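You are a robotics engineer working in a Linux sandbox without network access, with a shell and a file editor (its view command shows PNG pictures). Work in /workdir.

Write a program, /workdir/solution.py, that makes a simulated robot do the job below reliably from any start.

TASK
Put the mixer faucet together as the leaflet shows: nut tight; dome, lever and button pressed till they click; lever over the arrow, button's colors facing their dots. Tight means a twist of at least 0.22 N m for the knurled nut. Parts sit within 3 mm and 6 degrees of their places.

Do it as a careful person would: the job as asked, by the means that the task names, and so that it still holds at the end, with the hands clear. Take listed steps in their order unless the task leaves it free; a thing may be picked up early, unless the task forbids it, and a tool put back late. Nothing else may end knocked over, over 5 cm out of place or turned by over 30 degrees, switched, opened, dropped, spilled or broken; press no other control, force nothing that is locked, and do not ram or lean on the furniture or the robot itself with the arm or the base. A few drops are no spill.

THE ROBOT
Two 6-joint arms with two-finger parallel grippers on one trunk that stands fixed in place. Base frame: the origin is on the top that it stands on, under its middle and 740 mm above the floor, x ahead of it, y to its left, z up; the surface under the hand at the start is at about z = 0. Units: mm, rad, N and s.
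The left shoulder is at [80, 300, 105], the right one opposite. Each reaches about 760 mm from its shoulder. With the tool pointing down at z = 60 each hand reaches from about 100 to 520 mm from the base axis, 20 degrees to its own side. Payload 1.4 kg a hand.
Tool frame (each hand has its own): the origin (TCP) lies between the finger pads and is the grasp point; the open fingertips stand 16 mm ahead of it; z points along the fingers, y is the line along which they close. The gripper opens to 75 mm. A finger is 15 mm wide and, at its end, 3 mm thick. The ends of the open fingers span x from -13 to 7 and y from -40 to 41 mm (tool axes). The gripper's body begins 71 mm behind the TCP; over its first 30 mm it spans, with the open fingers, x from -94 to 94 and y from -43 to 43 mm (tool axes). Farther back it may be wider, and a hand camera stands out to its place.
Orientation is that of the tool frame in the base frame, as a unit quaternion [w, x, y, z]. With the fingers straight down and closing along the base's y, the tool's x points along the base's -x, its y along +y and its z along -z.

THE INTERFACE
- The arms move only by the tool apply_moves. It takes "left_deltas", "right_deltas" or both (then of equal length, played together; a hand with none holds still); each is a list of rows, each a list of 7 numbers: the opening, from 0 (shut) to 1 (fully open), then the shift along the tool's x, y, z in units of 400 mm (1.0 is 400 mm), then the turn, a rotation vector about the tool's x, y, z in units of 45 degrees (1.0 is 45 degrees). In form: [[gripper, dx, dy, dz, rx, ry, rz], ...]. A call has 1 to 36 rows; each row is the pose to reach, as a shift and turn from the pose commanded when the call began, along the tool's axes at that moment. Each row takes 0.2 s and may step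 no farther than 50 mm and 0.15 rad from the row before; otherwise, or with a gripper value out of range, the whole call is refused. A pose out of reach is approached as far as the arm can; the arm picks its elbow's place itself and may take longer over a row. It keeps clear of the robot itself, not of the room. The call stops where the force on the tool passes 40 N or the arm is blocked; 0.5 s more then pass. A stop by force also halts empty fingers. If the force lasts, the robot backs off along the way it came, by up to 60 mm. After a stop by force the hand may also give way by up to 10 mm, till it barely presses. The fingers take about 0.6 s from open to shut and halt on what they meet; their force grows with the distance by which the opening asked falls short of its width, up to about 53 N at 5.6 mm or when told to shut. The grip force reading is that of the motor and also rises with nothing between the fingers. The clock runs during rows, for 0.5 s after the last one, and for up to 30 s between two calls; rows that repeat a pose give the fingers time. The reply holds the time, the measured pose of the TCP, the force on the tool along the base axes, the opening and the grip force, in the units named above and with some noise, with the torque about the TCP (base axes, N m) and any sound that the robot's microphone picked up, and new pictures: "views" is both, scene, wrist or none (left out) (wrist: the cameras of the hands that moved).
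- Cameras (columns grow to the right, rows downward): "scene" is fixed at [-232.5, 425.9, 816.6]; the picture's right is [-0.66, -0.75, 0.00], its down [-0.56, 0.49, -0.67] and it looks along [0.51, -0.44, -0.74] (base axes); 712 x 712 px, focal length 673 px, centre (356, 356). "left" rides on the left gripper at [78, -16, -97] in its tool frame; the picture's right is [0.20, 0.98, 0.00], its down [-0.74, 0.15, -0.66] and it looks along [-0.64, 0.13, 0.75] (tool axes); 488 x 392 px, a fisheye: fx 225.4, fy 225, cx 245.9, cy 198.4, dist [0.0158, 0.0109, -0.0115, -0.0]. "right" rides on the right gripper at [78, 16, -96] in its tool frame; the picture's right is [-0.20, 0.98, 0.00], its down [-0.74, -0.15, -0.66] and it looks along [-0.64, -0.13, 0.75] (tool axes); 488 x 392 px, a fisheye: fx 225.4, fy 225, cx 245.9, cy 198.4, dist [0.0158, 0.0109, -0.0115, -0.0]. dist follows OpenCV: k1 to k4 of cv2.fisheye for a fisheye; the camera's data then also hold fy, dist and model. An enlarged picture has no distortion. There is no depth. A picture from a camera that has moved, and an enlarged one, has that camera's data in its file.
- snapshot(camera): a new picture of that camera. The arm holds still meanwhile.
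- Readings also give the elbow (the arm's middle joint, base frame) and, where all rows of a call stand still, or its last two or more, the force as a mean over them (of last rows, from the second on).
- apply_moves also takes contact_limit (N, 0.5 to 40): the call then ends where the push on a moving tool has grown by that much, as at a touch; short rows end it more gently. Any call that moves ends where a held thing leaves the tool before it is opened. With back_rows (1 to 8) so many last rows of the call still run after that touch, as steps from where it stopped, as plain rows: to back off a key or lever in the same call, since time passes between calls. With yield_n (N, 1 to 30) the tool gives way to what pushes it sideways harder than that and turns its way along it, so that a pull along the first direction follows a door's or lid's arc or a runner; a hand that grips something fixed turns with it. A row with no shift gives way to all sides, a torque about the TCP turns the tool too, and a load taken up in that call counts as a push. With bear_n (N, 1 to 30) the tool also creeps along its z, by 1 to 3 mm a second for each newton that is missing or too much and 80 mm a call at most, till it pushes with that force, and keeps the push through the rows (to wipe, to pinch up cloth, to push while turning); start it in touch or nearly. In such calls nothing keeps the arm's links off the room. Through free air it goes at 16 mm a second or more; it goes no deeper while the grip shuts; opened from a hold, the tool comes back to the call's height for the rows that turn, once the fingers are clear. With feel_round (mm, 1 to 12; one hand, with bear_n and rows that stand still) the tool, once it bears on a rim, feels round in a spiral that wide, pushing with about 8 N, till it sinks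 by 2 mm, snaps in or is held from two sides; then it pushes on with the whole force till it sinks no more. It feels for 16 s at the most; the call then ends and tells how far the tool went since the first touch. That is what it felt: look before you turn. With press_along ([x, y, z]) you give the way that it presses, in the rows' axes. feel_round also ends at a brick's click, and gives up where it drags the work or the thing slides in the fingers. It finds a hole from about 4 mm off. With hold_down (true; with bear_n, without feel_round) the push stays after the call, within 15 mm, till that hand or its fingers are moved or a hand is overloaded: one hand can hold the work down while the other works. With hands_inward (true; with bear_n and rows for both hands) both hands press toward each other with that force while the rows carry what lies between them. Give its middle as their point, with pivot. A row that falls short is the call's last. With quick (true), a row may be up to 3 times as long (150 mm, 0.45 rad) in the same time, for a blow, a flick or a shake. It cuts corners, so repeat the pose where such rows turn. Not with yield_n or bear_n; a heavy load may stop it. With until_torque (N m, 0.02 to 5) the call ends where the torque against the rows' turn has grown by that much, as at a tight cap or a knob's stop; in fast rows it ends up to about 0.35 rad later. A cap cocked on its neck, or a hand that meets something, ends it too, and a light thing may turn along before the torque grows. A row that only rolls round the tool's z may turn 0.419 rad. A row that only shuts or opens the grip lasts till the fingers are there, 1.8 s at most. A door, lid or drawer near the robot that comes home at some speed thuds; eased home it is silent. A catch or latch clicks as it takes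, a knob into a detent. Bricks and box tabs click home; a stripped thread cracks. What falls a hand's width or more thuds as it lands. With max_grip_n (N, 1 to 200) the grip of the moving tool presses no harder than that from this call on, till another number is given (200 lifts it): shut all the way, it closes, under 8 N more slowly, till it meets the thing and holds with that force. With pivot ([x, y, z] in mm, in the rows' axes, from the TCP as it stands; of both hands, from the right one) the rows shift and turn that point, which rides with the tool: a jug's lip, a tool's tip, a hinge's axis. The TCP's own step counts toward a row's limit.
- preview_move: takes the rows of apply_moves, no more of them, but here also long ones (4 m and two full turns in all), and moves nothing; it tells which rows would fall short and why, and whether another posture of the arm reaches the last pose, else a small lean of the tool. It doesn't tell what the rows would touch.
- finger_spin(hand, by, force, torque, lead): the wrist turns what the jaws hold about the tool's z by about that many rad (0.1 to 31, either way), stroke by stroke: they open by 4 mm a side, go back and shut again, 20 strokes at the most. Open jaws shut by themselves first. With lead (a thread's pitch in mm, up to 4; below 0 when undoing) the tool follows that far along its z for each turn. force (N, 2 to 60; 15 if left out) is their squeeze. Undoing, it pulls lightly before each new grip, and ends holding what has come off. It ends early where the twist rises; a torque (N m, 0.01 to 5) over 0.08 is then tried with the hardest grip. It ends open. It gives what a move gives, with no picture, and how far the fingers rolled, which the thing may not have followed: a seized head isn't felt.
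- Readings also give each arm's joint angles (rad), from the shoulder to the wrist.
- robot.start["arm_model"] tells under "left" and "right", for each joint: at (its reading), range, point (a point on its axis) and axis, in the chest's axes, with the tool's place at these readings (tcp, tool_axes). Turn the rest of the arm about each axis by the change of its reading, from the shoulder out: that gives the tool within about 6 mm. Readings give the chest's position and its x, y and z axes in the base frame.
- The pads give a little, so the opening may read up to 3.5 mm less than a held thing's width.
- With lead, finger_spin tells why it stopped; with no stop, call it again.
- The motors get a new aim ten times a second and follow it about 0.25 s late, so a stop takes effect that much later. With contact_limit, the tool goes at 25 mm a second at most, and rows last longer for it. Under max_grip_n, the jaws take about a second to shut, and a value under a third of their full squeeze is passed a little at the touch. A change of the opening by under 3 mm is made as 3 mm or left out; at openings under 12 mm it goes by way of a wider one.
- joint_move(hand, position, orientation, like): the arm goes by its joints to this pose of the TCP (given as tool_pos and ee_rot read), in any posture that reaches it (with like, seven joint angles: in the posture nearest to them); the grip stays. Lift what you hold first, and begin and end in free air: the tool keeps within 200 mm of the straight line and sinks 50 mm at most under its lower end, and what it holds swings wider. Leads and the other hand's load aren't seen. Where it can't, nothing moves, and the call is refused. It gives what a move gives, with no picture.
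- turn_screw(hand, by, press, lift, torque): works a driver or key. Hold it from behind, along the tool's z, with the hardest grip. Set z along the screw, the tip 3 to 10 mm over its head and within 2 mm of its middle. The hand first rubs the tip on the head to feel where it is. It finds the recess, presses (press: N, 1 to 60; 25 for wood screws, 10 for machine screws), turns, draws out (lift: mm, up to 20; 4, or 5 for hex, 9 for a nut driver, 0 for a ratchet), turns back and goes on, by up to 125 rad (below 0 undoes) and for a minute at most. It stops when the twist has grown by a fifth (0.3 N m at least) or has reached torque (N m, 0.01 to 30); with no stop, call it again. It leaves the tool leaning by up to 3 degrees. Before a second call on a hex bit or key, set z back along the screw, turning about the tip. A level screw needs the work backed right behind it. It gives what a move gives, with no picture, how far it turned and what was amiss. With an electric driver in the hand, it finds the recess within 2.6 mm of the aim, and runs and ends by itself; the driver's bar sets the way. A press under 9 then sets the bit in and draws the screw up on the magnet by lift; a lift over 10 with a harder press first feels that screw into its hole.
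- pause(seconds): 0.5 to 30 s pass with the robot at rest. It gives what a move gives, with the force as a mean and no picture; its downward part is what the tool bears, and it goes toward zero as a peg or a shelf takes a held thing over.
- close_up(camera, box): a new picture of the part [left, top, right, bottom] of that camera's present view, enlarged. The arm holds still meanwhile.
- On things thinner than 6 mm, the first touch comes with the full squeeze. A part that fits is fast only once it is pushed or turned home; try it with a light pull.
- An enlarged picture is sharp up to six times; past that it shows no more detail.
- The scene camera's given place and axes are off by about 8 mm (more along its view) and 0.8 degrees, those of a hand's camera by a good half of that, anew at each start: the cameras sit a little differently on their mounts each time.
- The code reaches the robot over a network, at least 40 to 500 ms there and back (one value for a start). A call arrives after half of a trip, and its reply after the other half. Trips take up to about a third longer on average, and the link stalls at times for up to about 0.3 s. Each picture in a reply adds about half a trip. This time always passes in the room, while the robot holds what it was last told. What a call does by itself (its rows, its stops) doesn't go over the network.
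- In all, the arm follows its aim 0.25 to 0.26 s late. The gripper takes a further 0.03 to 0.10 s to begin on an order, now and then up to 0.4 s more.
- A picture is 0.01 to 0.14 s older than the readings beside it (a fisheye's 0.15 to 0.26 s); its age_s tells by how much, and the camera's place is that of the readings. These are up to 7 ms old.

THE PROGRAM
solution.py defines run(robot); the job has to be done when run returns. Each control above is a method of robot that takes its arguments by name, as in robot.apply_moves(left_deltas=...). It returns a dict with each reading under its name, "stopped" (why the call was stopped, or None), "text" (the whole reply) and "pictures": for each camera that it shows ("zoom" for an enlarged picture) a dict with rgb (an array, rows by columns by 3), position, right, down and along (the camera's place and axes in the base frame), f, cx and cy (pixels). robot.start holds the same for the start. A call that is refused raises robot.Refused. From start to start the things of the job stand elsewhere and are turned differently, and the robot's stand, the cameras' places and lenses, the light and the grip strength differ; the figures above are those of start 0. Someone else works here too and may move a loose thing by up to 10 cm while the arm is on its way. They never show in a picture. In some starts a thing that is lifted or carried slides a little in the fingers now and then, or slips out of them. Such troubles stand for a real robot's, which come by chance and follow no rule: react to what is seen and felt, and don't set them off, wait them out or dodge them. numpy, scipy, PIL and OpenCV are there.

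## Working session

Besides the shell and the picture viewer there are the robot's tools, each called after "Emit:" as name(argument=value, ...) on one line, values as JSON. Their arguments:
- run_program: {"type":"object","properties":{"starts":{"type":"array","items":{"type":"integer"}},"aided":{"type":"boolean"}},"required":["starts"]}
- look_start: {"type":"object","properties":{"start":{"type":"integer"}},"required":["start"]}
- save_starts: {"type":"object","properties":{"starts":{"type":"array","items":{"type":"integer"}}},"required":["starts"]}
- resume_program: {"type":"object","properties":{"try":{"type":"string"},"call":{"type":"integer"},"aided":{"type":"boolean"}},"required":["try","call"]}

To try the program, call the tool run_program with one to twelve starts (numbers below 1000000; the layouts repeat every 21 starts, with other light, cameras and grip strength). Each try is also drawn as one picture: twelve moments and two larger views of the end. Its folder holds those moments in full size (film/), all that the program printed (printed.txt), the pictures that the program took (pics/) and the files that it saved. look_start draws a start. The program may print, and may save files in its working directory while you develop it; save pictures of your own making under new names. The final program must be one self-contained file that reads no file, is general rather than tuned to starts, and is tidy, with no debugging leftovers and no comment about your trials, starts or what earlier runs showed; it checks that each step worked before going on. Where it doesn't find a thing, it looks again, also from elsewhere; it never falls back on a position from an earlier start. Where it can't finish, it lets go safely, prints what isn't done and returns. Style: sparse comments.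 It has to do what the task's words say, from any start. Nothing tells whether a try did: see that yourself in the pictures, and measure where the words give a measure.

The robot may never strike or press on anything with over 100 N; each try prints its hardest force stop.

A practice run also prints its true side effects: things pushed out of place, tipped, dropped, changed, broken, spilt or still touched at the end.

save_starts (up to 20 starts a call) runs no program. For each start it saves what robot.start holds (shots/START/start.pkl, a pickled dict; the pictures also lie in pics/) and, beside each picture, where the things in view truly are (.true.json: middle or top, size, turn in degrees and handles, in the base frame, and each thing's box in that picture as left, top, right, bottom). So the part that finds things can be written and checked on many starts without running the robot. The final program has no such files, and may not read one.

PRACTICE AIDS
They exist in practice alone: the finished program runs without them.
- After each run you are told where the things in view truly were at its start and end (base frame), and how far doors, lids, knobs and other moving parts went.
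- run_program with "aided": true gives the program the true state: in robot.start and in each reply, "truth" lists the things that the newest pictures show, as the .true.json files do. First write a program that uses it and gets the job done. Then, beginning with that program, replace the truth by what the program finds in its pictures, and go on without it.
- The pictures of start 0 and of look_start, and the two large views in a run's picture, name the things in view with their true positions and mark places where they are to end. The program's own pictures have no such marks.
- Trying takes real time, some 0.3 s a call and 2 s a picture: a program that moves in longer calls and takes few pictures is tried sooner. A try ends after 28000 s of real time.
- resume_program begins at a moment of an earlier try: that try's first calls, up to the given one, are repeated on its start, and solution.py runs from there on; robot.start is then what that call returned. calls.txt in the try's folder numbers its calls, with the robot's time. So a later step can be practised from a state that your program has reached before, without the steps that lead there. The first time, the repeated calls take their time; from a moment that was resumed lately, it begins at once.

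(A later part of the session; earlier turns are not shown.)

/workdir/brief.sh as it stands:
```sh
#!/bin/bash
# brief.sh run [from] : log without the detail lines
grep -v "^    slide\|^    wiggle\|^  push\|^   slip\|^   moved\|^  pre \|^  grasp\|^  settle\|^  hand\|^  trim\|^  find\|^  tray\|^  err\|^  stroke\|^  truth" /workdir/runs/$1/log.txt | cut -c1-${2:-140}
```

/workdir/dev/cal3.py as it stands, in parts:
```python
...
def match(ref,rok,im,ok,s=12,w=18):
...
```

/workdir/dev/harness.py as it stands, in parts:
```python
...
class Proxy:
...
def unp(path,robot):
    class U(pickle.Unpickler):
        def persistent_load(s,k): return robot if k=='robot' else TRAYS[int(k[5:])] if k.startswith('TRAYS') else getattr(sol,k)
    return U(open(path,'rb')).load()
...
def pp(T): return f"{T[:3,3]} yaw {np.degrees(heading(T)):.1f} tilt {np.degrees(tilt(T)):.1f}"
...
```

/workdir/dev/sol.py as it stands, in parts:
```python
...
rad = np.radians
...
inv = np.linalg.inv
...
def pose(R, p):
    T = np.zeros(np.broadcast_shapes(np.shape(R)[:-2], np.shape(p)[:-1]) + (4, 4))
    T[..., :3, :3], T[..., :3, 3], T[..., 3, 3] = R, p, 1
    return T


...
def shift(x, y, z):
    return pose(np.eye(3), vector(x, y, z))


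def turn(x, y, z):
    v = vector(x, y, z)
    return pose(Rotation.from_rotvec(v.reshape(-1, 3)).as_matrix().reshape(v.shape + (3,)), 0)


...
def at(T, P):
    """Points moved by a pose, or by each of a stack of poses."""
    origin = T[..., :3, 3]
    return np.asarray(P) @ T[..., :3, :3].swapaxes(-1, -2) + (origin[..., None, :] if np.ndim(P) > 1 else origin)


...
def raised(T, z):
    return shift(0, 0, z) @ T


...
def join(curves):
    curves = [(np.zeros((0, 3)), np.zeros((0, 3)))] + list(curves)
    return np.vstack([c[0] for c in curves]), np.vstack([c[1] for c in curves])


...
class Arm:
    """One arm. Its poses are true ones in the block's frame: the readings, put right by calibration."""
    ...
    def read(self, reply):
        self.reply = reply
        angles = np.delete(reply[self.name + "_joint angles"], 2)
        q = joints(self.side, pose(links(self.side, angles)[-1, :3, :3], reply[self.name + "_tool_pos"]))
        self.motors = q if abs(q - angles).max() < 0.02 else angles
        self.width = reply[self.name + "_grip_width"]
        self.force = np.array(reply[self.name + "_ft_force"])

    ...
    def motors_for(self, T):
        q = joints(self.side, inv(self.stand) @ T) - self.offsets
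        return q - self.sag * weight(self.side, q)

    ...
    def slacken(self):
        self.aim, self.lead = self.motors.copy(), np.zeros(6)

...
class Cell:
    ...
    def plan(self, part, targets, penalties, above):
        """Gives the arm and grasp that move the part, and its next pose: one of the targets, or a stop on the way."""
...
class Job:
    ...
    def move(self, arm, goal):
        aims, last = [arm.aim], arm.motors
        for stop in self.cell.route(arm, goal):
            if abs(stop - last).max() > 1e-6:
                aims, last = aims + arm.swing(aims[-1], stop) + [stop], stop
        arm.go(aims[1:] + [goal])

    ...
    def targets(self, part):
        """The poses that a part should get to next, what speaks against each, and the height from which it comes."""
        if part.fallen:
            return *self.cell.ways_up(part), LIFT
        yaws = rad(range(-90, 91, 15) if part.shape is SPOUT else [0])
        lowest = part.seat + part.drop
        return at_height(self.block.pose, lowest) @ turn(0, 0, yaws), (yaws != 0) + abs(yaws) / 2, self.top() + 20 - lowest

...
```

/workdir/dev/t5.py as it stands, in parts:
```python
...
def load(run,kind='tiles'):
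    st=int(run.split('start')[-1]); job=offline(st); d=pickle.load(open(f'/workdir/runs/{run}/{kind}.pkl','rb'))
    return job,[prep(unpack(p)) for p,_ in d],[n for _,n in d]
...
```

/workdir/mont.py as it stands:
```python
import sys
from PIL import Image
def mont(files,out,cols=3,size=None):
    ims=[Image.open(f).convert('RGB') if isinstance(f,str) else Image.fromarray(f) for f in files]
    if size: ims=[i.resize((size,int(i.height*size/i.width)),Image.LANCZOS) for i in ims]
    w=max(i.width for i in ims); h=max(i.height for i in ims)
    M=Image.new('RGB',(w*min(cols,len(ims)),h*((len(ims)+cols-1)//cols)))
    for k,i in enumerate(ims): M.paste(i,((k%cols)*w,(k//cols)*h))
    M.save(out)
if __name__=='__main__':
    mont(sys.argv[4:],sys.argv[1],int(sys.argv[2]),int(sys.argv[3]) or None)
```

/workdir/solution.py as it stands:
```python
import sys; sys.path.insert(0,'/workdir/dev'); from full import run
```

```bash
cd /workdir; for r in runs/03[2-6]_start*; do echo "$r: $(grep -h 'left the tool\|slipped out' $r/log.txt 2>/dev/null | cut -c1-90 | tr '\n' ';')"; done; python3 mont.py /tmp/m.jpg 2 700 runs/036_start19/v_056_find.jpg runs/036_start19/v_060_find.jpg runs/036_start19/v_065_find.jpg runs/036_start19/v_071_find.jpg; ./brief.sh 036_start19 | head -60
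```

```text
runs/032_start0: 
runs/032_start1: 
runs/032_start14: 
runs/032_start19:    [294] stopped in row 7 (right hand): the held thing left the tool; the commanded pose i;nut: the nut slipped out;   [458] stopped in row 9 (right hand): the held thing left the tool; the commanded pose i;lever: the lever slipped out;
runs/032_start2: 
runs/032_start3: 
runs/032_start4: 
runs/032_start5: 
runs/033_start1: 
runs/033_start14: 
runs/033_start2: 
runs/033_start3:    [424] stopped in row 4 (right hand): the held thing left the tool; the commanded pose i;dome: the dome slipped out;
runs/033_start5:    [406] stopped in row 5 (right hand): the held thing left the tool; the commanded pose i;dome: the dome slipped out;
runs/034_start2: 
runs/035_start2: 
runs/036_start10: 
runs/036_start19:    [458] heard: thud | stopped in row 11 (right hand): the held thing left the tool; the c;dome: the dome slipped out;
runs/036_start2: 
runs/036_start6: 
runs/036_start7:    [410] stopped in row 6 (right hand): the held thing left the tool; the commanded pose i;dome: the dome slipped out;
left arm calibrated to 0.5 mm
right arm calibrated to 0.3 mm
== CKPT call 48 t=120.7 real=109 wait=93 pics=23 rss=322 calibrated
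== CKPT call 126 t=422.6 real=400 wait=284 pics=54 rss=400 found
foot ring right 2.7 spare 15 h 4.0 [ 0. -0. 45.] yaw 150.0 tilt 0.0 lean 43.0
foot ring: the foot ring is no longer there
foot ring left 2.7 spare 15 h 4.0 [ 0.  0. 45.] yaw 20.0 tilt 0.0 lean 43.0
   weigh 0.76 0.5 [ 3.07 -2.87 -6.25] [ 6.71  8.64 -0.1 ]
== CKPT call 155 t=483.9 real=451 wait=327 pics=62 rss=400 hover foot ring
   weigh 0.77 0.77 [-0.74  0.62  0.17] [ 0.06  0.1  -0.18]
   weigh 0.68 0.67 [ 0.11 -0.07 -0.05] [-0.04 -0.06 -4.62]
  seat #21 foot ring: [ 0.05  0.32 33.85] yaw 18.2 tilt 0.5 score 0.68
== CKPT call 186 t=528.7 real=491 wait=364 pics=66 rss=400 done foot ring
lower glide ring left 2.7 spare 15 h -1.0 [-0.   0.  56.5] yaw 110.0 tilt 0.0 lean 29.0
   weigh 0.7 0.7 [-0.33 -0.1  -0.15] [0.   0.11 0.09]
== CKPT call 205 t=558.0 real=515 wait=383 pics=70 rss=400 hover lower glide ring
   weigh 0.7 0.7 [-0.3  -0.08 -0.13] [-0.05  0.08  0.04]
   weigh 0.69 0.71 [0.21 0.24 0.08] [ 0.28 -0.17  9.14]
  seat #27 lower glide ring: [-0.04  0.05 44.59] yaw 115.0 tilt 0.1 score 0.69
== CKPT call 226 t=593.6 real=549 wait=414 pics=74 rss=400 done lower glide ring
spout left 2.9 spare 15 h 17.0 [ 0.  0. 48.] yaw 0.0 tilt 0.0 lean 29.0
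   weigh 0.72 0.65 [-0.51  0.33  0.43] [ 0.52 -0.31  6.11]
== CKPT call 244 t=627.5 real=578 wait=438 pics=78 rss=400 hover spout
   weigh 0.68 0.67 [-0.47  0.07  0.59] [-0.4  -0.44 -0.98]
   weigh 0.73 0.74 [-0.49 -0.64  0.43] [-0.31  0.05  0.37]
  seat #33 spout: [ 0.68  0.73 48.55] yaw -1.9 tilt 2.2 score 0.73
== CKPT call 267 t=669.7 real=620 wait=477 pics=82 rss=400 done spout
upper glide ring left 3.6 spare 15 h 2.0 [  0.  -0. 107.] yaw 120.0 tilt 0.0 lean 29.0
   weigh 0.68 0.72 [-3.58 -1.02 -1.69] [-0.19  0.92  0.03]
== CKPT call 285 t=700.6 real=646 wait=499 pics=86 rss=400 hover upper glide ring
   weigh 0.7 0.69 [-1.39 -0.5  -0.64] [-0.02  0.42 -0.05]
   weigh 0.75 0.47 [0.69 0.46 5.96] [-11.97  20.41   0.28]
  seat #39 upper glide ring: [  0.03  -0.32 100.2 ] yaw 120.5 tilt 1.9 score 0.75
== CKPT call 304 t=728.2 real=683 wait=532 pics=90 rss=400 done upper glide ring
cartridge right 3.2 spare 15 h 43.0 [-0. -0. 85.] yaw -0.0 tilt 0.0 lean 22.0
   weigh 0.78 0.79 [0.05 0.02 0.09] [ 0.06 -0.16  0.06]
== CKPT call 323 t=761.7 real=712 wait=558 pics=94 rss=400 hover cartridge
   weigh 0.76 0.77 [-0.13 -0.06  0.27] [ 0.05 -0.18 -0.01]
   weigh 0.82 0.82 [-0.5   0.04  0.29] [0.28 0.15 0.5 ]
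  seat #45 cartridge: [ 0.06  0.06 84.91] yaw 0.2 tilt 0.4 score 0.82
== CKPT call 340 t=785.2 real=741 wait=585 pics=98 rss=400 done cartridge
nut right 2.1 spare 15 h 6.0 [  0.   -0.  109.5] yaw -20.0 tilt 0.0 lean 22.0
   weigh 0.72 0.72 [-0.08 -0.06  0.06] [-0.03  0.02  0.32]
== CKPT call 357 t=812.7 real=774 wait=614 pics=102 rss=400 hover nut
   weigh 0.77 0.76 [0.02 0.   0.  ] [ 0.02 -0.02  0.  ]
   weigh 0.64 0.66 [-0.12 -0.59  0.3 ] [-0.16 -0.04 -2.64]
  seat #51 nut: [ -0.39  -0.02 109.15] yaw -20.8 tilt 0.9 score 0.64
   [431] stopped in row 25 (right hand): the torque grew by the amount asked; the commanded pose is now the measured one
   [437] stopped in row 4 (right hand): the torque grew by the amount asked; the commanded pose is now the measured one
   weigh 0.69 0.71 [ 0.11 -0.11  0.03] [ 1.11 -0.65  7.06]
  seat #52 nut: [ -0.34  -0.87 105.04] yaw -21.6 tilt 0.7 score 0.69
== CKPT call 440 t=1040.8 real=1106 wait=942 pics=108 rss=400 done nut
dome right 2.8 spare 15 h 9.0 [ -0.    0.  124.5] yaw -10.0 tilt 0.0 lean 22.0
   [458] heard: thud | stopped in row 11 (right hand): the held thing left the tool; the commanded pose is now the measured one
dome: the dome slipped out
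   weigh 0.31 0.39 [ 1.   -2.54  0.53] [-33.01 -20.9    0.08]
  seat #57 dome: [  0.64  -2.49 125.76] yaw -1.1 tilt 37.3 score 0.39
   weigh 0.31 0.28 [ 0.2  -9.8   0.99] [-15.3   -0.42  -1.73]
  seat #58 dome: [  0.16  -0.34 122.48] yaw -6.8 tilt 4.1 score 0.31
   weigh 0.34 0.28 [ 6.5  -3.81 -0.1 ] [ -9.98 -11.47   2.75]
```

View /tmp/m.jpg

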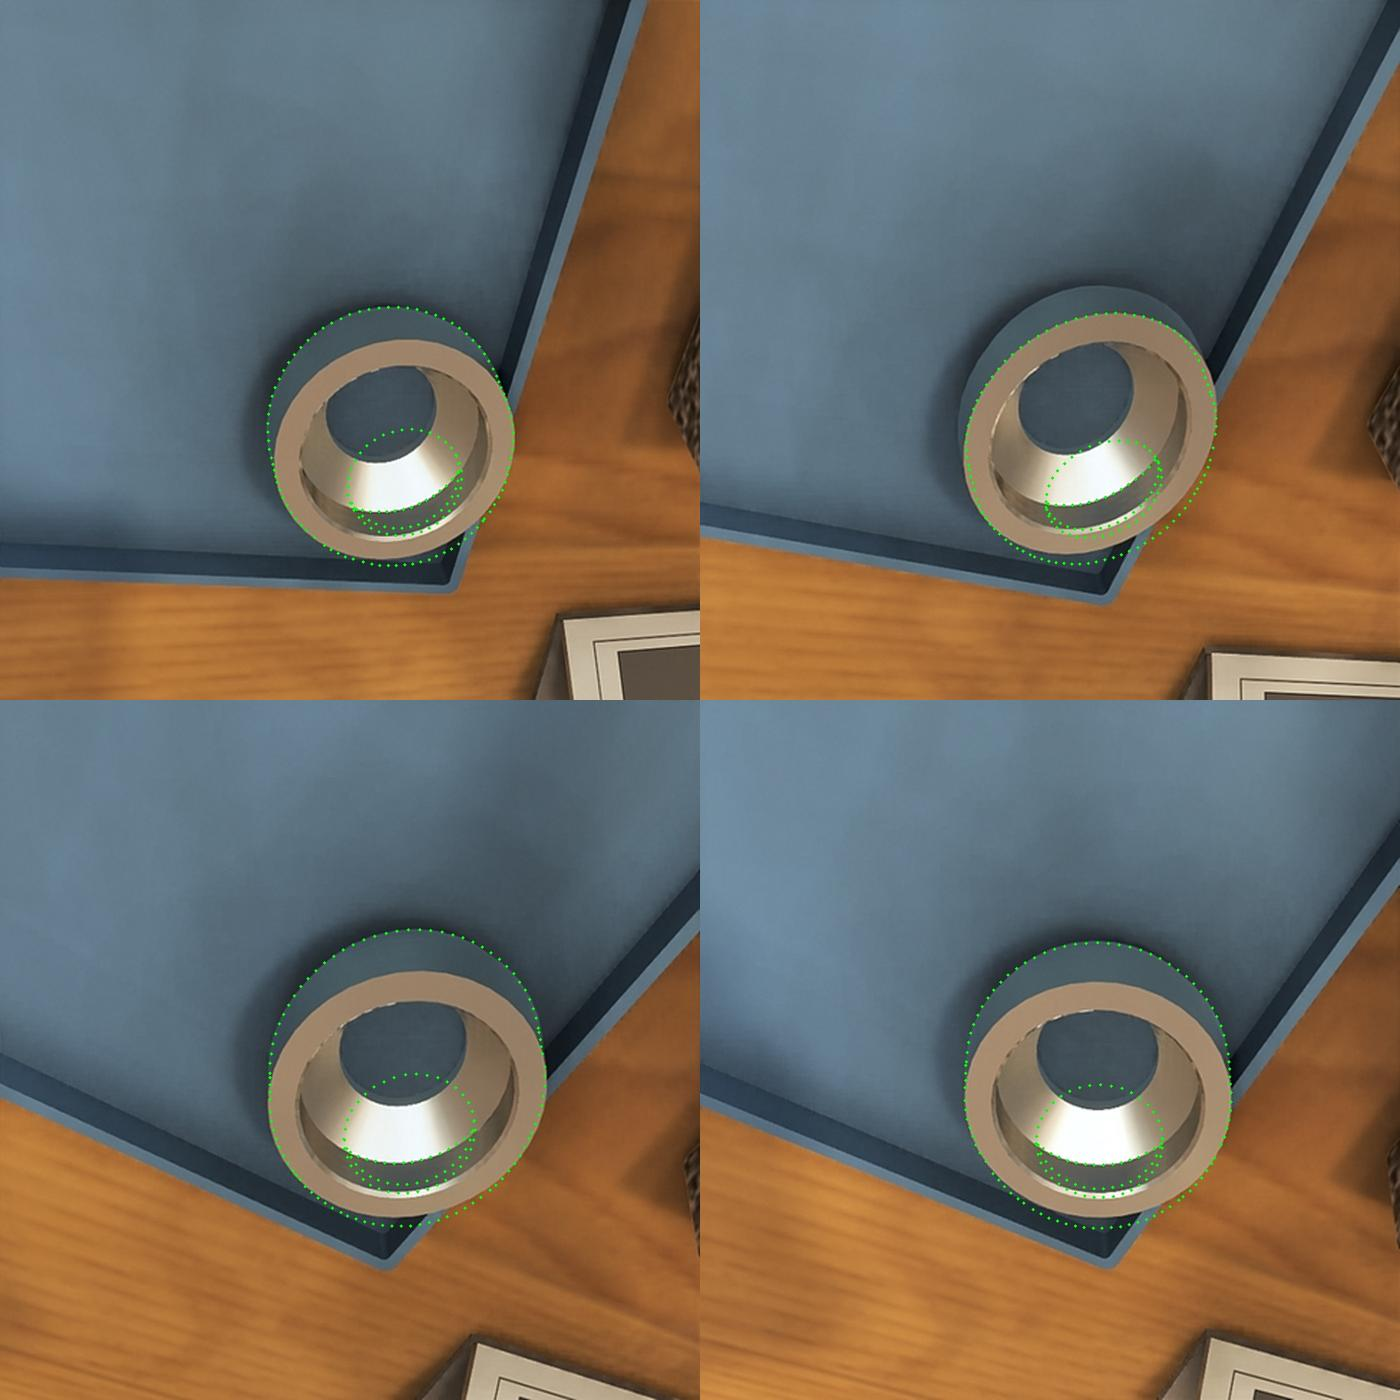

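```bash
cd /workdir; for r in runs/03[2-6]_start*; do if grep -q "done nut" $r/log.txt 2>/dev/null; then echo $r; sed -n '/done nut/,/hover dome/p' $r/log.txt | grep "^dome\|grasp\|moved\|left the\|find" | cut -c1-120 | head -12; fi; done
```

```text
runs/032_start19
dome right 1.7 spare 15 h 9.0 [  0.    0.  124.5] yaw 30.0 tilt 0.0 lean 22.0
  grasp miss [-0.46  0.55  0.49] width 52.7 [-0.7  0.1  2.4]
   moved in hand [-1.5   0.25 -0.14] [ 0.46 -0.46  0.  ]
runs/032_start4
dome right 1.9 spare 15 h 9.0 [  0.    0.  124.5] yaw 30.0 tilt 0.0 lean 29.0
  grasp miss [ 0.69  0.28 -0.15] width 52.8 [-0.3 -0.8  1.5]
   moved in hand [ 0.01  2.18 -0.02] [ 0.32 -0.3   0.  ]
runs/033_start1
dome right 1.7 spare 15 h 9.0 [  0.    0.  124.5] yaw 15.0 tilt 0.0 lean 22.0
  grasp miss [-0.12  0.15  0.06] width 52.5 [-0.4  0.3  3.1]
   moved in hand [ 0.29 -0.09  0.34] [ 0.14 -0.4   0.  ]
runs/033_start14
dome right 3.4 spare 15 h 9.0 [  0.    0.  124.5] yaw 45.0 tilt 0.0 lean 29.0
  grasp miss [-0.81  0.96 -1.82] width 52.7 [ 0.1  0.2 -0.3]
   moved in hand [-1.51 -0.73  0.55] [ 0.32 -0.44  0.  ]
runs/033_start3
dome right 2.1 spare 15 h 9.0 [  0.    0.  124.5] yaw 15.0 tilt 0.0 lean 29.0
  grasp miss [-0.45  0.03 -0.06] width 49.7 [-0.5  0.4  4.9]
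   [424] stopped in row 4 (right hand): the held thing left the tool; the commanded pose is now the measured one
dome: the dome slipped out
  find #58 dome: [  65.49 -374.17    0.52] yaw -60.5 tilt 1.6 score 0.70
dome right 1.9 spare 15 h 9.0 [  0.    0.  124.5] yaw -15.0 tilt 0.0 lean 29.0
  grasp miss [-0.12 -0.01  0.24] width 51.5 [-0.3  0.   1.3]
   moved in hand [-0.66  0.98 -0.19] [ 0.14 -0.15  0.  ]
runs/033_start5
dome right 4.9 spare 15 h 9.0 [  0.    0.  124.5] yaw -15.0 tilt 0.0 lean 29.0
  grasp miss [ 1.28 -0.25  0.74] width 51.7 [-0.3  1.9  6.3]
   [406] stopped in row 5 (right hand): the held thing left the tool; the commanded pose is now the measured one
dome: the dome slipped out
  find #53 dome: [  64.38 -390.98    3.98] yaw -102.3 tilt 0.4 score 0.75
dome right 8.7 spare 15 h 7.0 [ -20. -210.    4.] yaw -20.0 tilt 0.0 lean 8.0
  grasp miss [-0.07 -0.1   0.97] width 52.8 [ 1.1 -0.7  4.9]
   moved in hand [0.11 2.14 0.73] [-0.13 -0.07 -0.  ]
dome right 1.7 spare 15 h 9.0 [  0.    0.  124.5] yaw -30.0 tilt 0.0 lean 29.0
  grasp miss [-0.11 -0.13 -0.24] width 52.3 [-0.9 -0.7  0.8]
   moved in hand [-1.4  -0.34  0.37] [ 0.36 -0.05  0.  ]
runs/036_start10
dome right 2.6 spare 15 h 9.0 [ -0.    0.  124.5] yaw -70.0 tilt 0.0 lean 22.0
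  grasp miss [ 0.1   0.09 -0.61] width 51.0 [-0.6  0.1  2.2]
   moved in hand [-0.46  0.37 -0.01] [ 0.67  0.42 -0.  ]
runs/036_start19
dome right 2.8 spare 15 h 9.0 [ -0.    0.  124.5] yaw -10.0 tilt 0.0 lean 22.0
  grasp miss [-0.03  0.41 -0.13] width 51.9 [-0.2  0.3  1.9]
   [458] heard: thud | stopped in row 11 (right hand): the held thing left the tool; the commanded pose is now the measu
dome: the dome slipped out
  find #56 dome: [  69.23 -156.     10.27] yaw -105.4 tilt 3.9 score 0.57
  find #60 dome: [  72.38 -151.22    7.86] yaw -99.0 tilt 6.0 score 0.47
  find #61 dome: [-238.62  580.47    1.1 ] yaw -70.2 tilt 20.5 score 0.59
  find #65 dome: [  69.2  -153.59    9.29] yaw 141.1 tilt 4.4 score 0.51
  find #66 dome: [-170.43  544.53    1.48] yaw -27.6 tilt 7.0 score 0.27
  find #67 dome: [-184.24  578.35    6.41] yaw 115.0 tilt 5.6 score 0.26
  find #71 dome: [  67.61 -154.9    12.01] yaw -82.8 tilt 2.7 score 0.54
  find #72 dome: [-282.01  119.54    8.15] yaw -106.0 tilt 2.6 score 0.25
runs/036_start2
dome right 2.8 spare 15 h 9.0 [  0.    0.  124.5] yaw 10.0 tilt 0.0 lean 29.0
  grasp miss [-0.54  0.1  -0.91] width 52.8 [-0.5  0.   1.4]
   moved in hand [ 0.2 -2.1 -0.1] [ 0.31 -0.59  0.  ]
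runs/036_start6
dome right 2.7 spare 15 h 9.0 [  0.   -0.  124.5] yaw -0.0 tilt 0.0 lean 22.0
  grasp miss [-0.73  0.76 -2.19] width 51.6 [-1.3  0.4 -0.4]
   moved in hand [-0.02  2.75  0.49] [ 0.25 -0.45  0.  ]
runs/036_start7
dome right 2.7 spare 15 h 9.0 [  0.   -0.  124.5] yaw 0.0 tilt 0.0 lean 22.0
  grasp miss [-0.19  0.25  0.61] width 51.9 [-1.3  1.1  5.1]
   [410] stopped in row 6 (right hand): the held thing left the tool; the commanded pose is now the measured one
dome: the dome slipped out
  find #49 dome: [  32.77 -354.17    3.77] yaw -71.8 tilt 0.5 score 0.73
dome right 2.6 spare 15 h 9.0 [ -0.    0.  124.5] yaw -10.0 tilt 0.0 lean 22.0
  grasp miss [-0.28  0.52  0.21] width 51.6 [-0.7  0.5  1.7]
   moved in hand [-0.5   1.09 -0.05] [ 0.22 -0.09  0.  ]
```

```bash
cd /workdir; grep -h -B1 "moved in hand" runs/03[3-6]_start*/log.txt | grep -v "^--" | paste - - | sed 's/ *hand #[0-9]* //; s/: .*moved in hand/ /' | python3 -c "
import sys,re,numpy as np,collections
D=collections.defaultdict(list)
for l in sys.stdin:
    n=l.split('[')[0].strip(); v=[float(x) for x in re.findall(r'-?\d+\.\d*',l)]
    if len(v)==6: D[n].append((round(float(np.linalg.norm(v[:3])),1),round(float(np.linalg.norm(v[3:])),1)))
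for k,v in D.items(): print(k,len(v),sorted(v,reverse=True)[:8],sorted(v,key=lambda a:-a[1])[:3])
"
```

```text
foot ring 20 [(2.4, 0.2), (1.9, 0.1), (1.7, 0.2), (1.6, 0.3), (1.6, 0.2), (1.5, 0.0), (1.3, 0.3), (1.1, 0.0)] [(0.1, 0.4), (1.6, 0.3), (1.3, 0.3)]
lower glide ring 19 [(3.8, 0.2), (1.7, 1.8), (1.7, 0.6), (1.2, 1.0), (1.1, 1.3), (1.0, 0.7), (0.9, 1.1), (0.8, 1.5)] [(1.7, 1.8), (0.8, 1.5), (0.7, 1.3)]
spout 22 [(4.5, 8.2), (4.3, 3.7), (2.0, 0.2), (1.8, 1.1), (1.7, 0.4), (1.4, 0.9), (1.4, 0.3), (1.3, 0.3)] [(4.5, 8.2), (4.3, 3.7), (0.8, 1.4)]
upper glide ring 18 [(7.1, 1.4), (4.7, 5.5), (3.9, 2.6), (3.6, 0.4), (3.4, 0.7), (2.7, 0.6), (1.4, 0.9), (1.3, 1.2)] [(4.7, 5.5), (3.9, 2.6), (7.1, 1.4)]
cartridge 20 [(3.4, 1.1), (3.2, 0.9), (2.3, 1.8), (2.2, 1.2), (2.2, 0.5), (2.1, 3.0), (2.0, 1.7), (1.3, 1.0)] [(2.1, 3.0), (2.3, 1.8), (2.0, 1.7)]
nut 18 [(4.0, 0.5), (1.7, 0.6), (1.6, 0.4), (1.6, 0.1), (1.5, 0.5), (1.3, 1.3), (1.3, 1.3), (1.2, 0.3)] [(1.3, 1.3), (1.3, 1.3), (1.7, 0.6)]
dome 17 [(2.8, 0.5), (2.3, 0.1), (2.1, 0.7), (1.8, 0.5), (1.5, 0.4), (1.2, 0.2), (1.2, 0.2), (0.6, 0.8)] [(0.6, 0.8), (2.1, 0.7), (1.8, 0.5)]
lever 31 [(4.3, 1.8), (3.3, 1.1), (3.2, 1.1), (3.1, 1.0), (3.0, 0.6), (2.9, 1.2), (2.8, 2.2), (2.8, 1.7)] [(1.0, 2.4), (0.5, 2.3), (2.8, 2.2)]
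button 21 [(4.8, 2.1), (2.8, 1.1), (2.3, 3.1), (2.3, 0.4), (1.9, 5.2), (1.7, 0.5), (1.6, 5.3), (1.6, 5.0)] [(1.3, 5.7), (1.6, 5.3), (1.9, 5.2)]
```

```bash
cd /workdir; cat runs/03[2-6]_start*/log.txt | python3 -c "
import sys,re,numpy as np,collections
D=collections.defaultdict(list); n=None
for l in sys.stdin:
    m=re.match(r'  pre #\d+ ([a-z ]+):',l)
    if m: n=m[1]
    m=re.match(r'  grasp miss \[(.*?)\] width ([\d.]+) \[(.*)\]',l)
    if m: D[n].append((float(m[2]),float(m[3].split()[2])))
for k,v in D.items(): print(k,' '.join('%.1f/%.0f'%a for a in sorted(v)))
"; python3 mont.py /tmp/m.jpg 3 520 runs/033_start3/v_05[5-7]_pre.jpg runs/036_start7/v_04[6-8]_pre.jpg; ls runs/036_start7/v_05[0-5]*jpg runs/036_start10/v_05[3-8]*jpg
```

```text
foot ring 55.1/-0 55.1/1 55.4/1 55.4/1 55.5/1 56.2/1 56.3/2 56.4/2 56.7/-0 56.7/2 56.7/2 56.7/2
lower glide ring 49.0/1 49.1/0 49.2/2 49.2/3 49.4/2 49.5/1 49.6/2 49.9/2 50.5/3 50.7/2 50.7/2 50.8/4
spout 23.8/2 51.0/0 51.0/1 51.0/1 51.0/2 51.0/2 51.0/2 51.0/2 51.0/2 51.0/2 51.0/3 51.2/3 51.6/1 52.1/0 52.2/1 52.3/2 52.3/2 52.4/0 52.5/2
upper glide ring 48.9/0 48.9/1 48.9/1 48.9/1 49.0/2 49.2/0 49.2/1 49.9/0 50.4/2 50.5/2 50.8/1
cartridge 20.3/2 20.4/1 20.4/2 20.4/3 20.5/1 20.5/1 20.5/2 20.5/3 20.6/0 20.6/3 20.7/1 20.8/0 20.8/2
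nut 51.9/1 52.1/1 52.4/3 52.5/0 52.7/1 52.8/1 52.9/2 53.0/1 53.2/1 53.4/1 53.5/1 53.6/1
dome 49.7/5 51.0/2 51.5/1 51.6/-0 51.6/2 51.7/6 51.9/2 51.9/5 52.3/1 52.5/3 52.7/-0 52.7/2 52.8/1 52.8/2 52.8/5
lever 32.8/2 32.9/1 32.9/1 32.9/2 32.9/2 32.9/2 32.9/2 32.9/2 32.9/3 32.9/3 32.9/3 32.9/3 32.9/3 32.9/3 33.0/0 33.0/1 33.0/1 33.0/1 33.0/1 33.0/2 33.0/2 33.1/2 33.2/2 33.3/1 33.3/2 33.3/2
button 0.0/0 13.3/-1 13.3/1 13.3/2 13.5/-0 13.5/0 13.5/0 13.5/0 13.5/1 13.5/1 13.5/1 13.5/2 13.5/2 13.5/2 13.5/2 13.5/3 13.5/4 13.6/1
runs/036_start10/v_053_pre.jpg
runs/036_start10/v_054_pre.jpg
runs/036_start10/v_055_hand.jpg
runs/036_start10/v_056_hand.jpg
runs/036_start10/v_057_seat.jpg
runs/036_start10/v_058_seat.jpg
runs/036_start7/v_050_pre.jpg
runs/036_start7/v_051_pre.jpg
runs/036_start7/v_052_pre.jpg
runs/036_start7/v_053_hand.jpg
runs/036_start7/v_054_hand.jpg
runs/036_start7/v_055_seat.jpg
```

View /tmp/m.jpg

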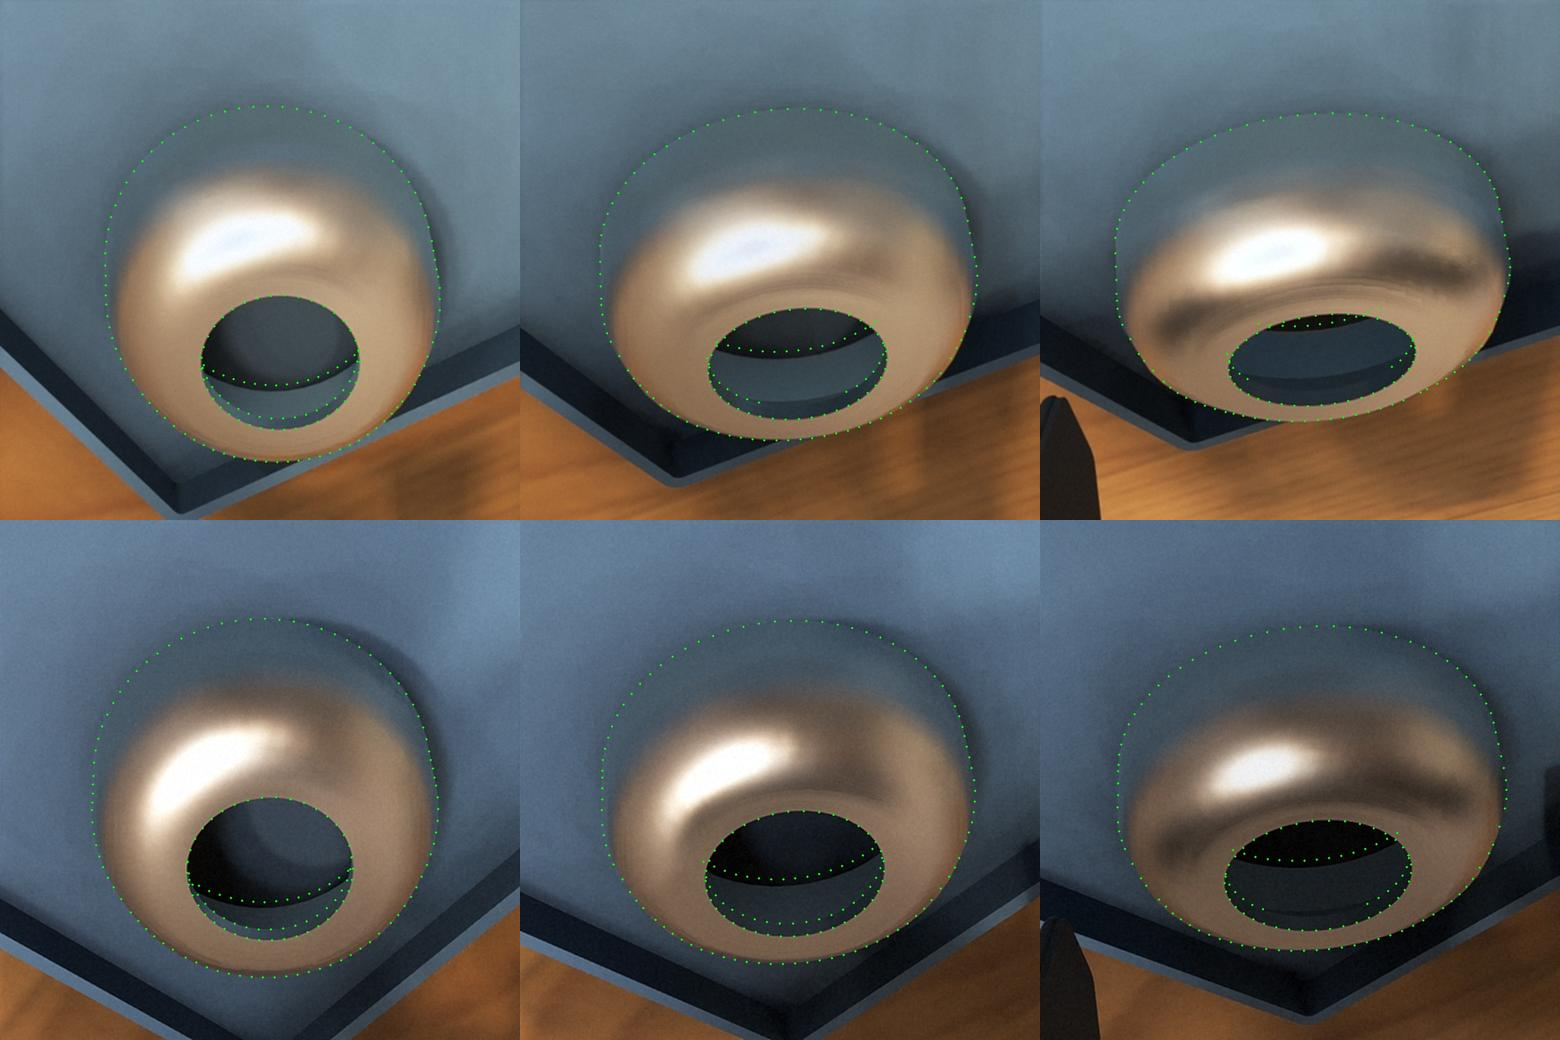

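```bash
cd /workdir; python3 mont.py /tmp/m.jpg 2 760 runs/036_start7/v_053_hand.jpg runs/036_start10/v_055_hand.jpg $(grep -m1 "hand #.* dome" runs/033_start3/log.txt | sed 's/.*#\([0-9]*\).*/runs\/033_start3\/v_0\1_hand.jpg/') $(grep -m1 "hand #.* dome" runs/036_start6/log.txt | sed 's/.*#\([0-9]*\).*/runs\/036_start6\/v_0\1_hand.jpg/'); cd dev; cat > w2.py <<'E'
from harness import *
for f in sorted(glob.glob('/workdir/runs/03[2-6]_start*/log.txt')):
    L=[l for l in open(f) if l.startswith('== CKPT') and ('hover dome' in l or 'hover foot' in l)]
    for l in L:
        t=l.split('t=')[1].split()[0]
        try: n,job=unp(os.path.dirname(f)+f'/ck_{t}.pkl',None)
        except Exception as e: print(f,e); continue
        a=[a for a in job.arms if a.load][0]; G=inv(a.hold); az=np.arctan2(-G[0,1],G[1,1])
        print(f.split('/')[3],a.load.name,'corner',at(turn(0,0,-az)@G,[6,0,16]),'other',at(turn(0,0,-az)@G,[-6,0,16]),a.width)
E
python3 w2.py
```

```text
032_start19 foot ring corner [-0.47  0.78  0.47] other [8.27 0.78 8.69] 56.3
032_start19 dome corner [-2.57  0.88  6.59] other [ 8.6   0.89 10.96] 52.7
032_start4 foot ring corner [-0.99  0.51 -1.23] other [9.52 0.49 4.55] 56.7
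032_start4 dome corner [-1.92 -0.18  6.95] other [ 8.62 -0.18 12.68] 52.8
033_start1 foot ring corner [-1.84 -1.27  0.79] other [ 6.92 -1.24  8.99] 55.1
033_start1 dome corner [-4.01 -0.22  5.67] other [ 7.16 -0.22 10.05] 52.5
033_start14 foot ring corner [-8.32 -0.69  4.26] other [ 2.94 -0.7   0.09] 55.1
033_start14 dome corner [-1.12  1.13  4.28] other [ 9.41  1.13 10.04] 52.7
033_start2 foot ring corner [-0.51  1.19 -0.13] other [8.28 1.21 8.05] 56.4
033_start3 foot ring corner [ 1.31  0.39 -0.44] other [10.04  0.37  7.79] 56.7
033_start3 dome corner [-2.84 -0.9   6.44] other [ 7.7  -0.88 12.17] 51.5
033_start5 foot ring corner [ 2.36 -1.24 -0.36] other [11.11 -1.23  7.85] 55.4
033_start5 dome corner [-0.57 -1.35  6.26] other [ 9.96 -1.36 12.01] 52.3
036_start10 foot ring corner [-0.45 -0.27 -1.04] other [ 9.25 -0.27  6.03] 56.2
036_start10 dome corner [-3.34 -0.21  5.29] other [ 7.85 -0.21  9.62] 51.0
036_start19 foot ring corner [-1.66 -0.77 -1.07] other [ 7.12 -0.78  7.11] 56.7
036_start2 foot ring corner [ 0.5   1.19 -1.36] other [9.22 1.18 6.89] 55.4
036_start2 dome corner [-2.48  1.28  5.35] other [ 8.07  1.27 11.07] 52.8
036_start6 foot ring corner [ 2.64 -1.35  0.5 ] other [11.41 -1.32  8.69] 56.7
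036_start6 dome corner [-4.98 -1.26  4.08] other [ 6.2  -1.28  8.45] 51.6
036_start7 foot ring corner [ 0.3  -0.67  1.28] other [ 9.05 -0.68  9.49] 55.5
036_start7 dome corner [-4.01 -0.78  7.03] other [ 7.17 -0.77 11.39] 51.6
```

View /tmp/m.jpg

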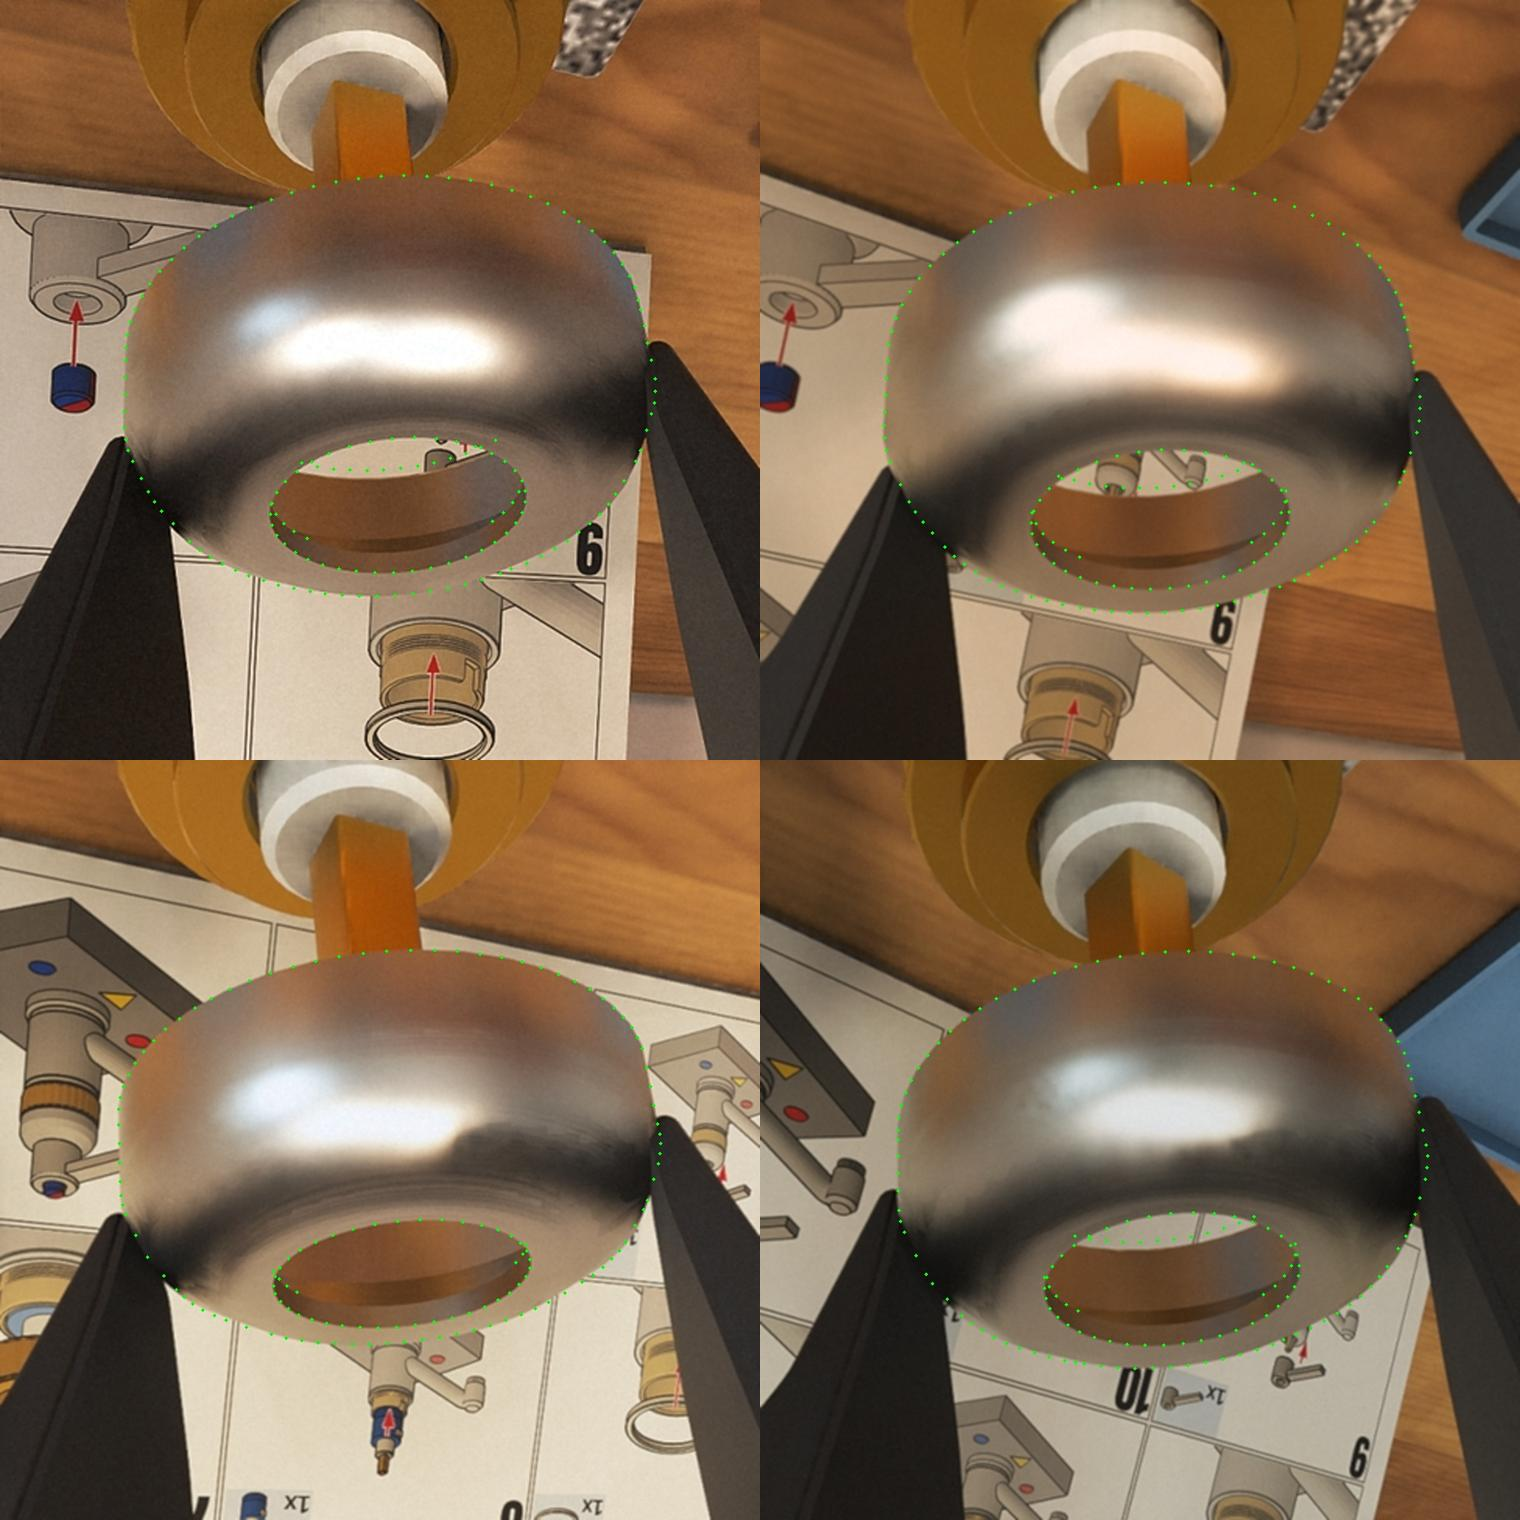

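```bash
cd /workdir/dev; cat probe1.py | head -30; cat > probe2.py <<'E'
from harness import *
def run(robot):
    robot=Proxy(robot); n,job=unp('/workdir/runs/036_start10/ck_1091.8.pkl',robot)
    for a in job.arms: a.read(robot.start); a.slacken()
    job.block=job.cell.block
    part=job.parts[7]; part.pose=shift(-123.3,-298,3.2)@turn(0,0,rad(20))@turn(0,-rad(14),0)
    old=Arm.allows
    def allows(s,T):
        r=old(s,T); print(s.name,r,(inv(s.stand)@T)[:3,3].round(),'dir',T[:3,2].round(2),'q',s.motors_for(T),robot.last['text'][:260].replace('\n',' | ')); return r
    Arm.allows=allows
    for k in range(2):
        t,p,a=job.targets(part); arm,g,goal=job.cell.plan(part,t,p,a); print('PLAN',job.cell.cost,pp(goal))
        job.move(job.arms[1],job.arms[1].motors_for(raised(part.pose@g,90)))
E
echo "import sys; sys.path.insert(0,'/workdir/dev'); from probe2 import run" > ../solution.py
```

```text
from harness import *
def run(robot):
    job=Job(robot); out=[]; g=np.random.default_rng(1)
    def ask(arm,T,op,kind):
        ok=room(joints(arm.side,T))>0.02
        if ok.sum()<6 or not ok[0]: return
        n=np.argmin(np.r_[ok,False]); T=T[:n]
        st=inv(links(arm.side,arm.aim)[-1])@T
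        rows=np.c_[np.full(len(st),op),st[:,:3,3]/400,rotvec(st)/(np.pi/4)]
        try: r=robot.preview_move(**{arm.name+'_deltas':rows.tolist()})
        except robot.Refused as e: print('refused',e); return
        out.append((kind,arm.side,op,T,r['text']))
    while len(out)<700:
        arm=job.arms[g.random()<.25]; z=g.uniform(0,1)**2*200+5; az=g.uniform(-2.1,2.1)*g.choice([1,.5]); d=g.uniform(-1.3,1.3)
        rs=np.arange(235,55,-5)
        ask(arm,shift(60,300*arm.side,z)@turn(0,0,d)@shift(rs,0,0)@leaning(az,g.uniform(-.7,.7))@turn(g.normal()*.15,0,0),g.choice([.3,.85]),'base')
    while len(out)<820:
        arm=job.arms[0]; z=g.uniform(0,1)**2*200+5; rs=np.arange(250,70,-5); d=g.uniform(-.6,1.2)
        p=np.c_[rs*np.cos(d),rs*np.sin(d)]; a=np.arctan2(p[-1,1]-300,p[-1,0]-60)
        ask(arm,shift(*p.T,z)@leaning(a+g.uniform(-1.8,1.8),g.uniform(-.2,.7)),.85,'mast')
    for lean in (30,40,50):
        ask(job.arms[1],shift(np.arange(330,150,-5),np.linspace(200,306,36),10)@leaning(rad(80),rad(lean)),.85,'cross')
    pickle.dump(out,open('probe.pkl','wb'))
```

Emit:
run_program(starts=[10], aided=true)

```text
start 10: the program ran to its end; ended at 7 s after 6 calls; force stops 0; side effects: none; picture: runs/037_start10/film.png
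truly, at the start (base frame, mm): foot ring middle [137.0, 199.0, 6.0], turned -52.0 degrees; glide ring middle [278.0, 260.0, 15.0], turned -90.0 degrees; glide ring middle [278.0, 172.0, 15.0], turned -90.0 degrees; swivel spout middle [341.0, 52.0, 31.0], turned 65.0 degrees; valve cartridge middle [372.0, -313.0, 42.0], turned -94.0 degrees; knurled nut middle [319.0, -377.0, 18.0], turned -87.0 degrees; dome cover middle [322.0, -472.0, 13.0], turned -48.0 degrees; faucet lever middle [229.0, -450.0, 12.0], turned 23.0 degrees; hot and cold button middle [296.0, -300.0, 11.0], turned 4.0 degrees; parts tray middle [320.0, 172.0, 37.0], turned -90.0 degrees; parts tray middle [325.0, -398.0, 11.0], turned -94.0 degrees; leaflet middle [561.0, -179.0, 133.0], turned -93.0 degrees; faucet block middle [315.0, -113.0, 61.0], turned -90.0 degrees
truly, at the end (base frame, mm): foot ring middle [137.0, 199.0, 6.0], turned -52.0 degrees; glide ring middle [278.0, 260.0, 15.0], turned -90.0 degrees; glide ring middle [278.0, 172.0, 15.0], turned -90.0 degrees; swivel spout middle [341.0, 52.0, 31.0], turned 65.0 degrees; valve cartridge middle [372.0, -313.0, 42.0], turned -94.0 degrees; knurled nut middle [319.0, -377.0, 18.0], turned -87.0 degrees; dome cover middle [322.0, -472.0, 13.0], turned -48.0 degrees; faucet lever middle [229.0, -450.0, 12.0], turned 23.0 degrees; hot and cold button middle [296.0, -300.0, 11.0], turned 4.0 degrees; parts tray middle [320.0, 172.0, 37.0], turned -90.0 degrees; parts tray middle [325.0, -398.0, 11.0], turned -94.0 degrees; faucet block middle [315.0, -113.0, 61.0], turned -90.0 degrees; leaflet middle [561.0, -179.0, 133.0], turned -93.0 degrees
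```

```bash
cd /workdir; wc -l runs/037_start10/log.txt; grep -n "PLAN" runs/037_start10/log.txt; head -24 runs/037_start10/log.txt | cut -c1-330; echo; grep True runs/037_start10/log.txt | cut -c1-330 | head
```

```text
6 runs/037_start10/log.txt
3:PLAN 2.0982750496270564 [ -0.   -0.  143.5] yaw 0.0 tilt 0.0
6:PLAN 2.083337787332768 [ -0.   -0.  143.5] yaw 0.0 tilt 0.0
right True [ 175. -409.   29.] dir [ 0.55  0.2  -0.81] q [-1.14 -0.47  2.59  0.94  1.01 -1.48] every row is in reach
right True [ 303. -107.  168.] dir [ 0.37  0.   -0.93] q [0.71 0.02 1.62 1.17 1.85 0.68] every row is in reach
PLAN 2.0982750496270564 [ -0.   -0.  143.5] yaw 0.0 tilt 0.0
right True [ 175. -409.   29.] dir [ 0.55  0.2  -0.81] q [-1.14 -0.47  2.59  0.94  1.01 -1.48] every row is in reach
right True [ 303. -107.  168.] dir [ 0.37  0.   -0.93] q [0.71 0.02 1.62 1.17 1.85 0.68] every row is in reach
PLAN 2.083337787332768 [ -0.   -0.  143.5] yaw 0.0 tilt 0.0

right True [ 175. -409.   29.] dir [ 0.55  0.2  -0.81] q [-1.14 -0.47  2.59  0.94  1.01 -1.48] every row is in reach
right True [ 303. -107.  168.] dir [ 0.37  0.   -0.93] q [0.71 0.02 1.62 1.17 1.85 0.68] every row is in reach
right True [ 175. -409.   29.] dir [ 0.55  0.2  -0.81] q [-1.14 -0.47  2.59  0.94  1.01 -1.48] every row is in reach
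right True [ 303. -107.  168.] dir [ 0.37  0.   -0.93] q [0.71 0.02 1.62 1.17 1.85 0.68] every row is in reach
```

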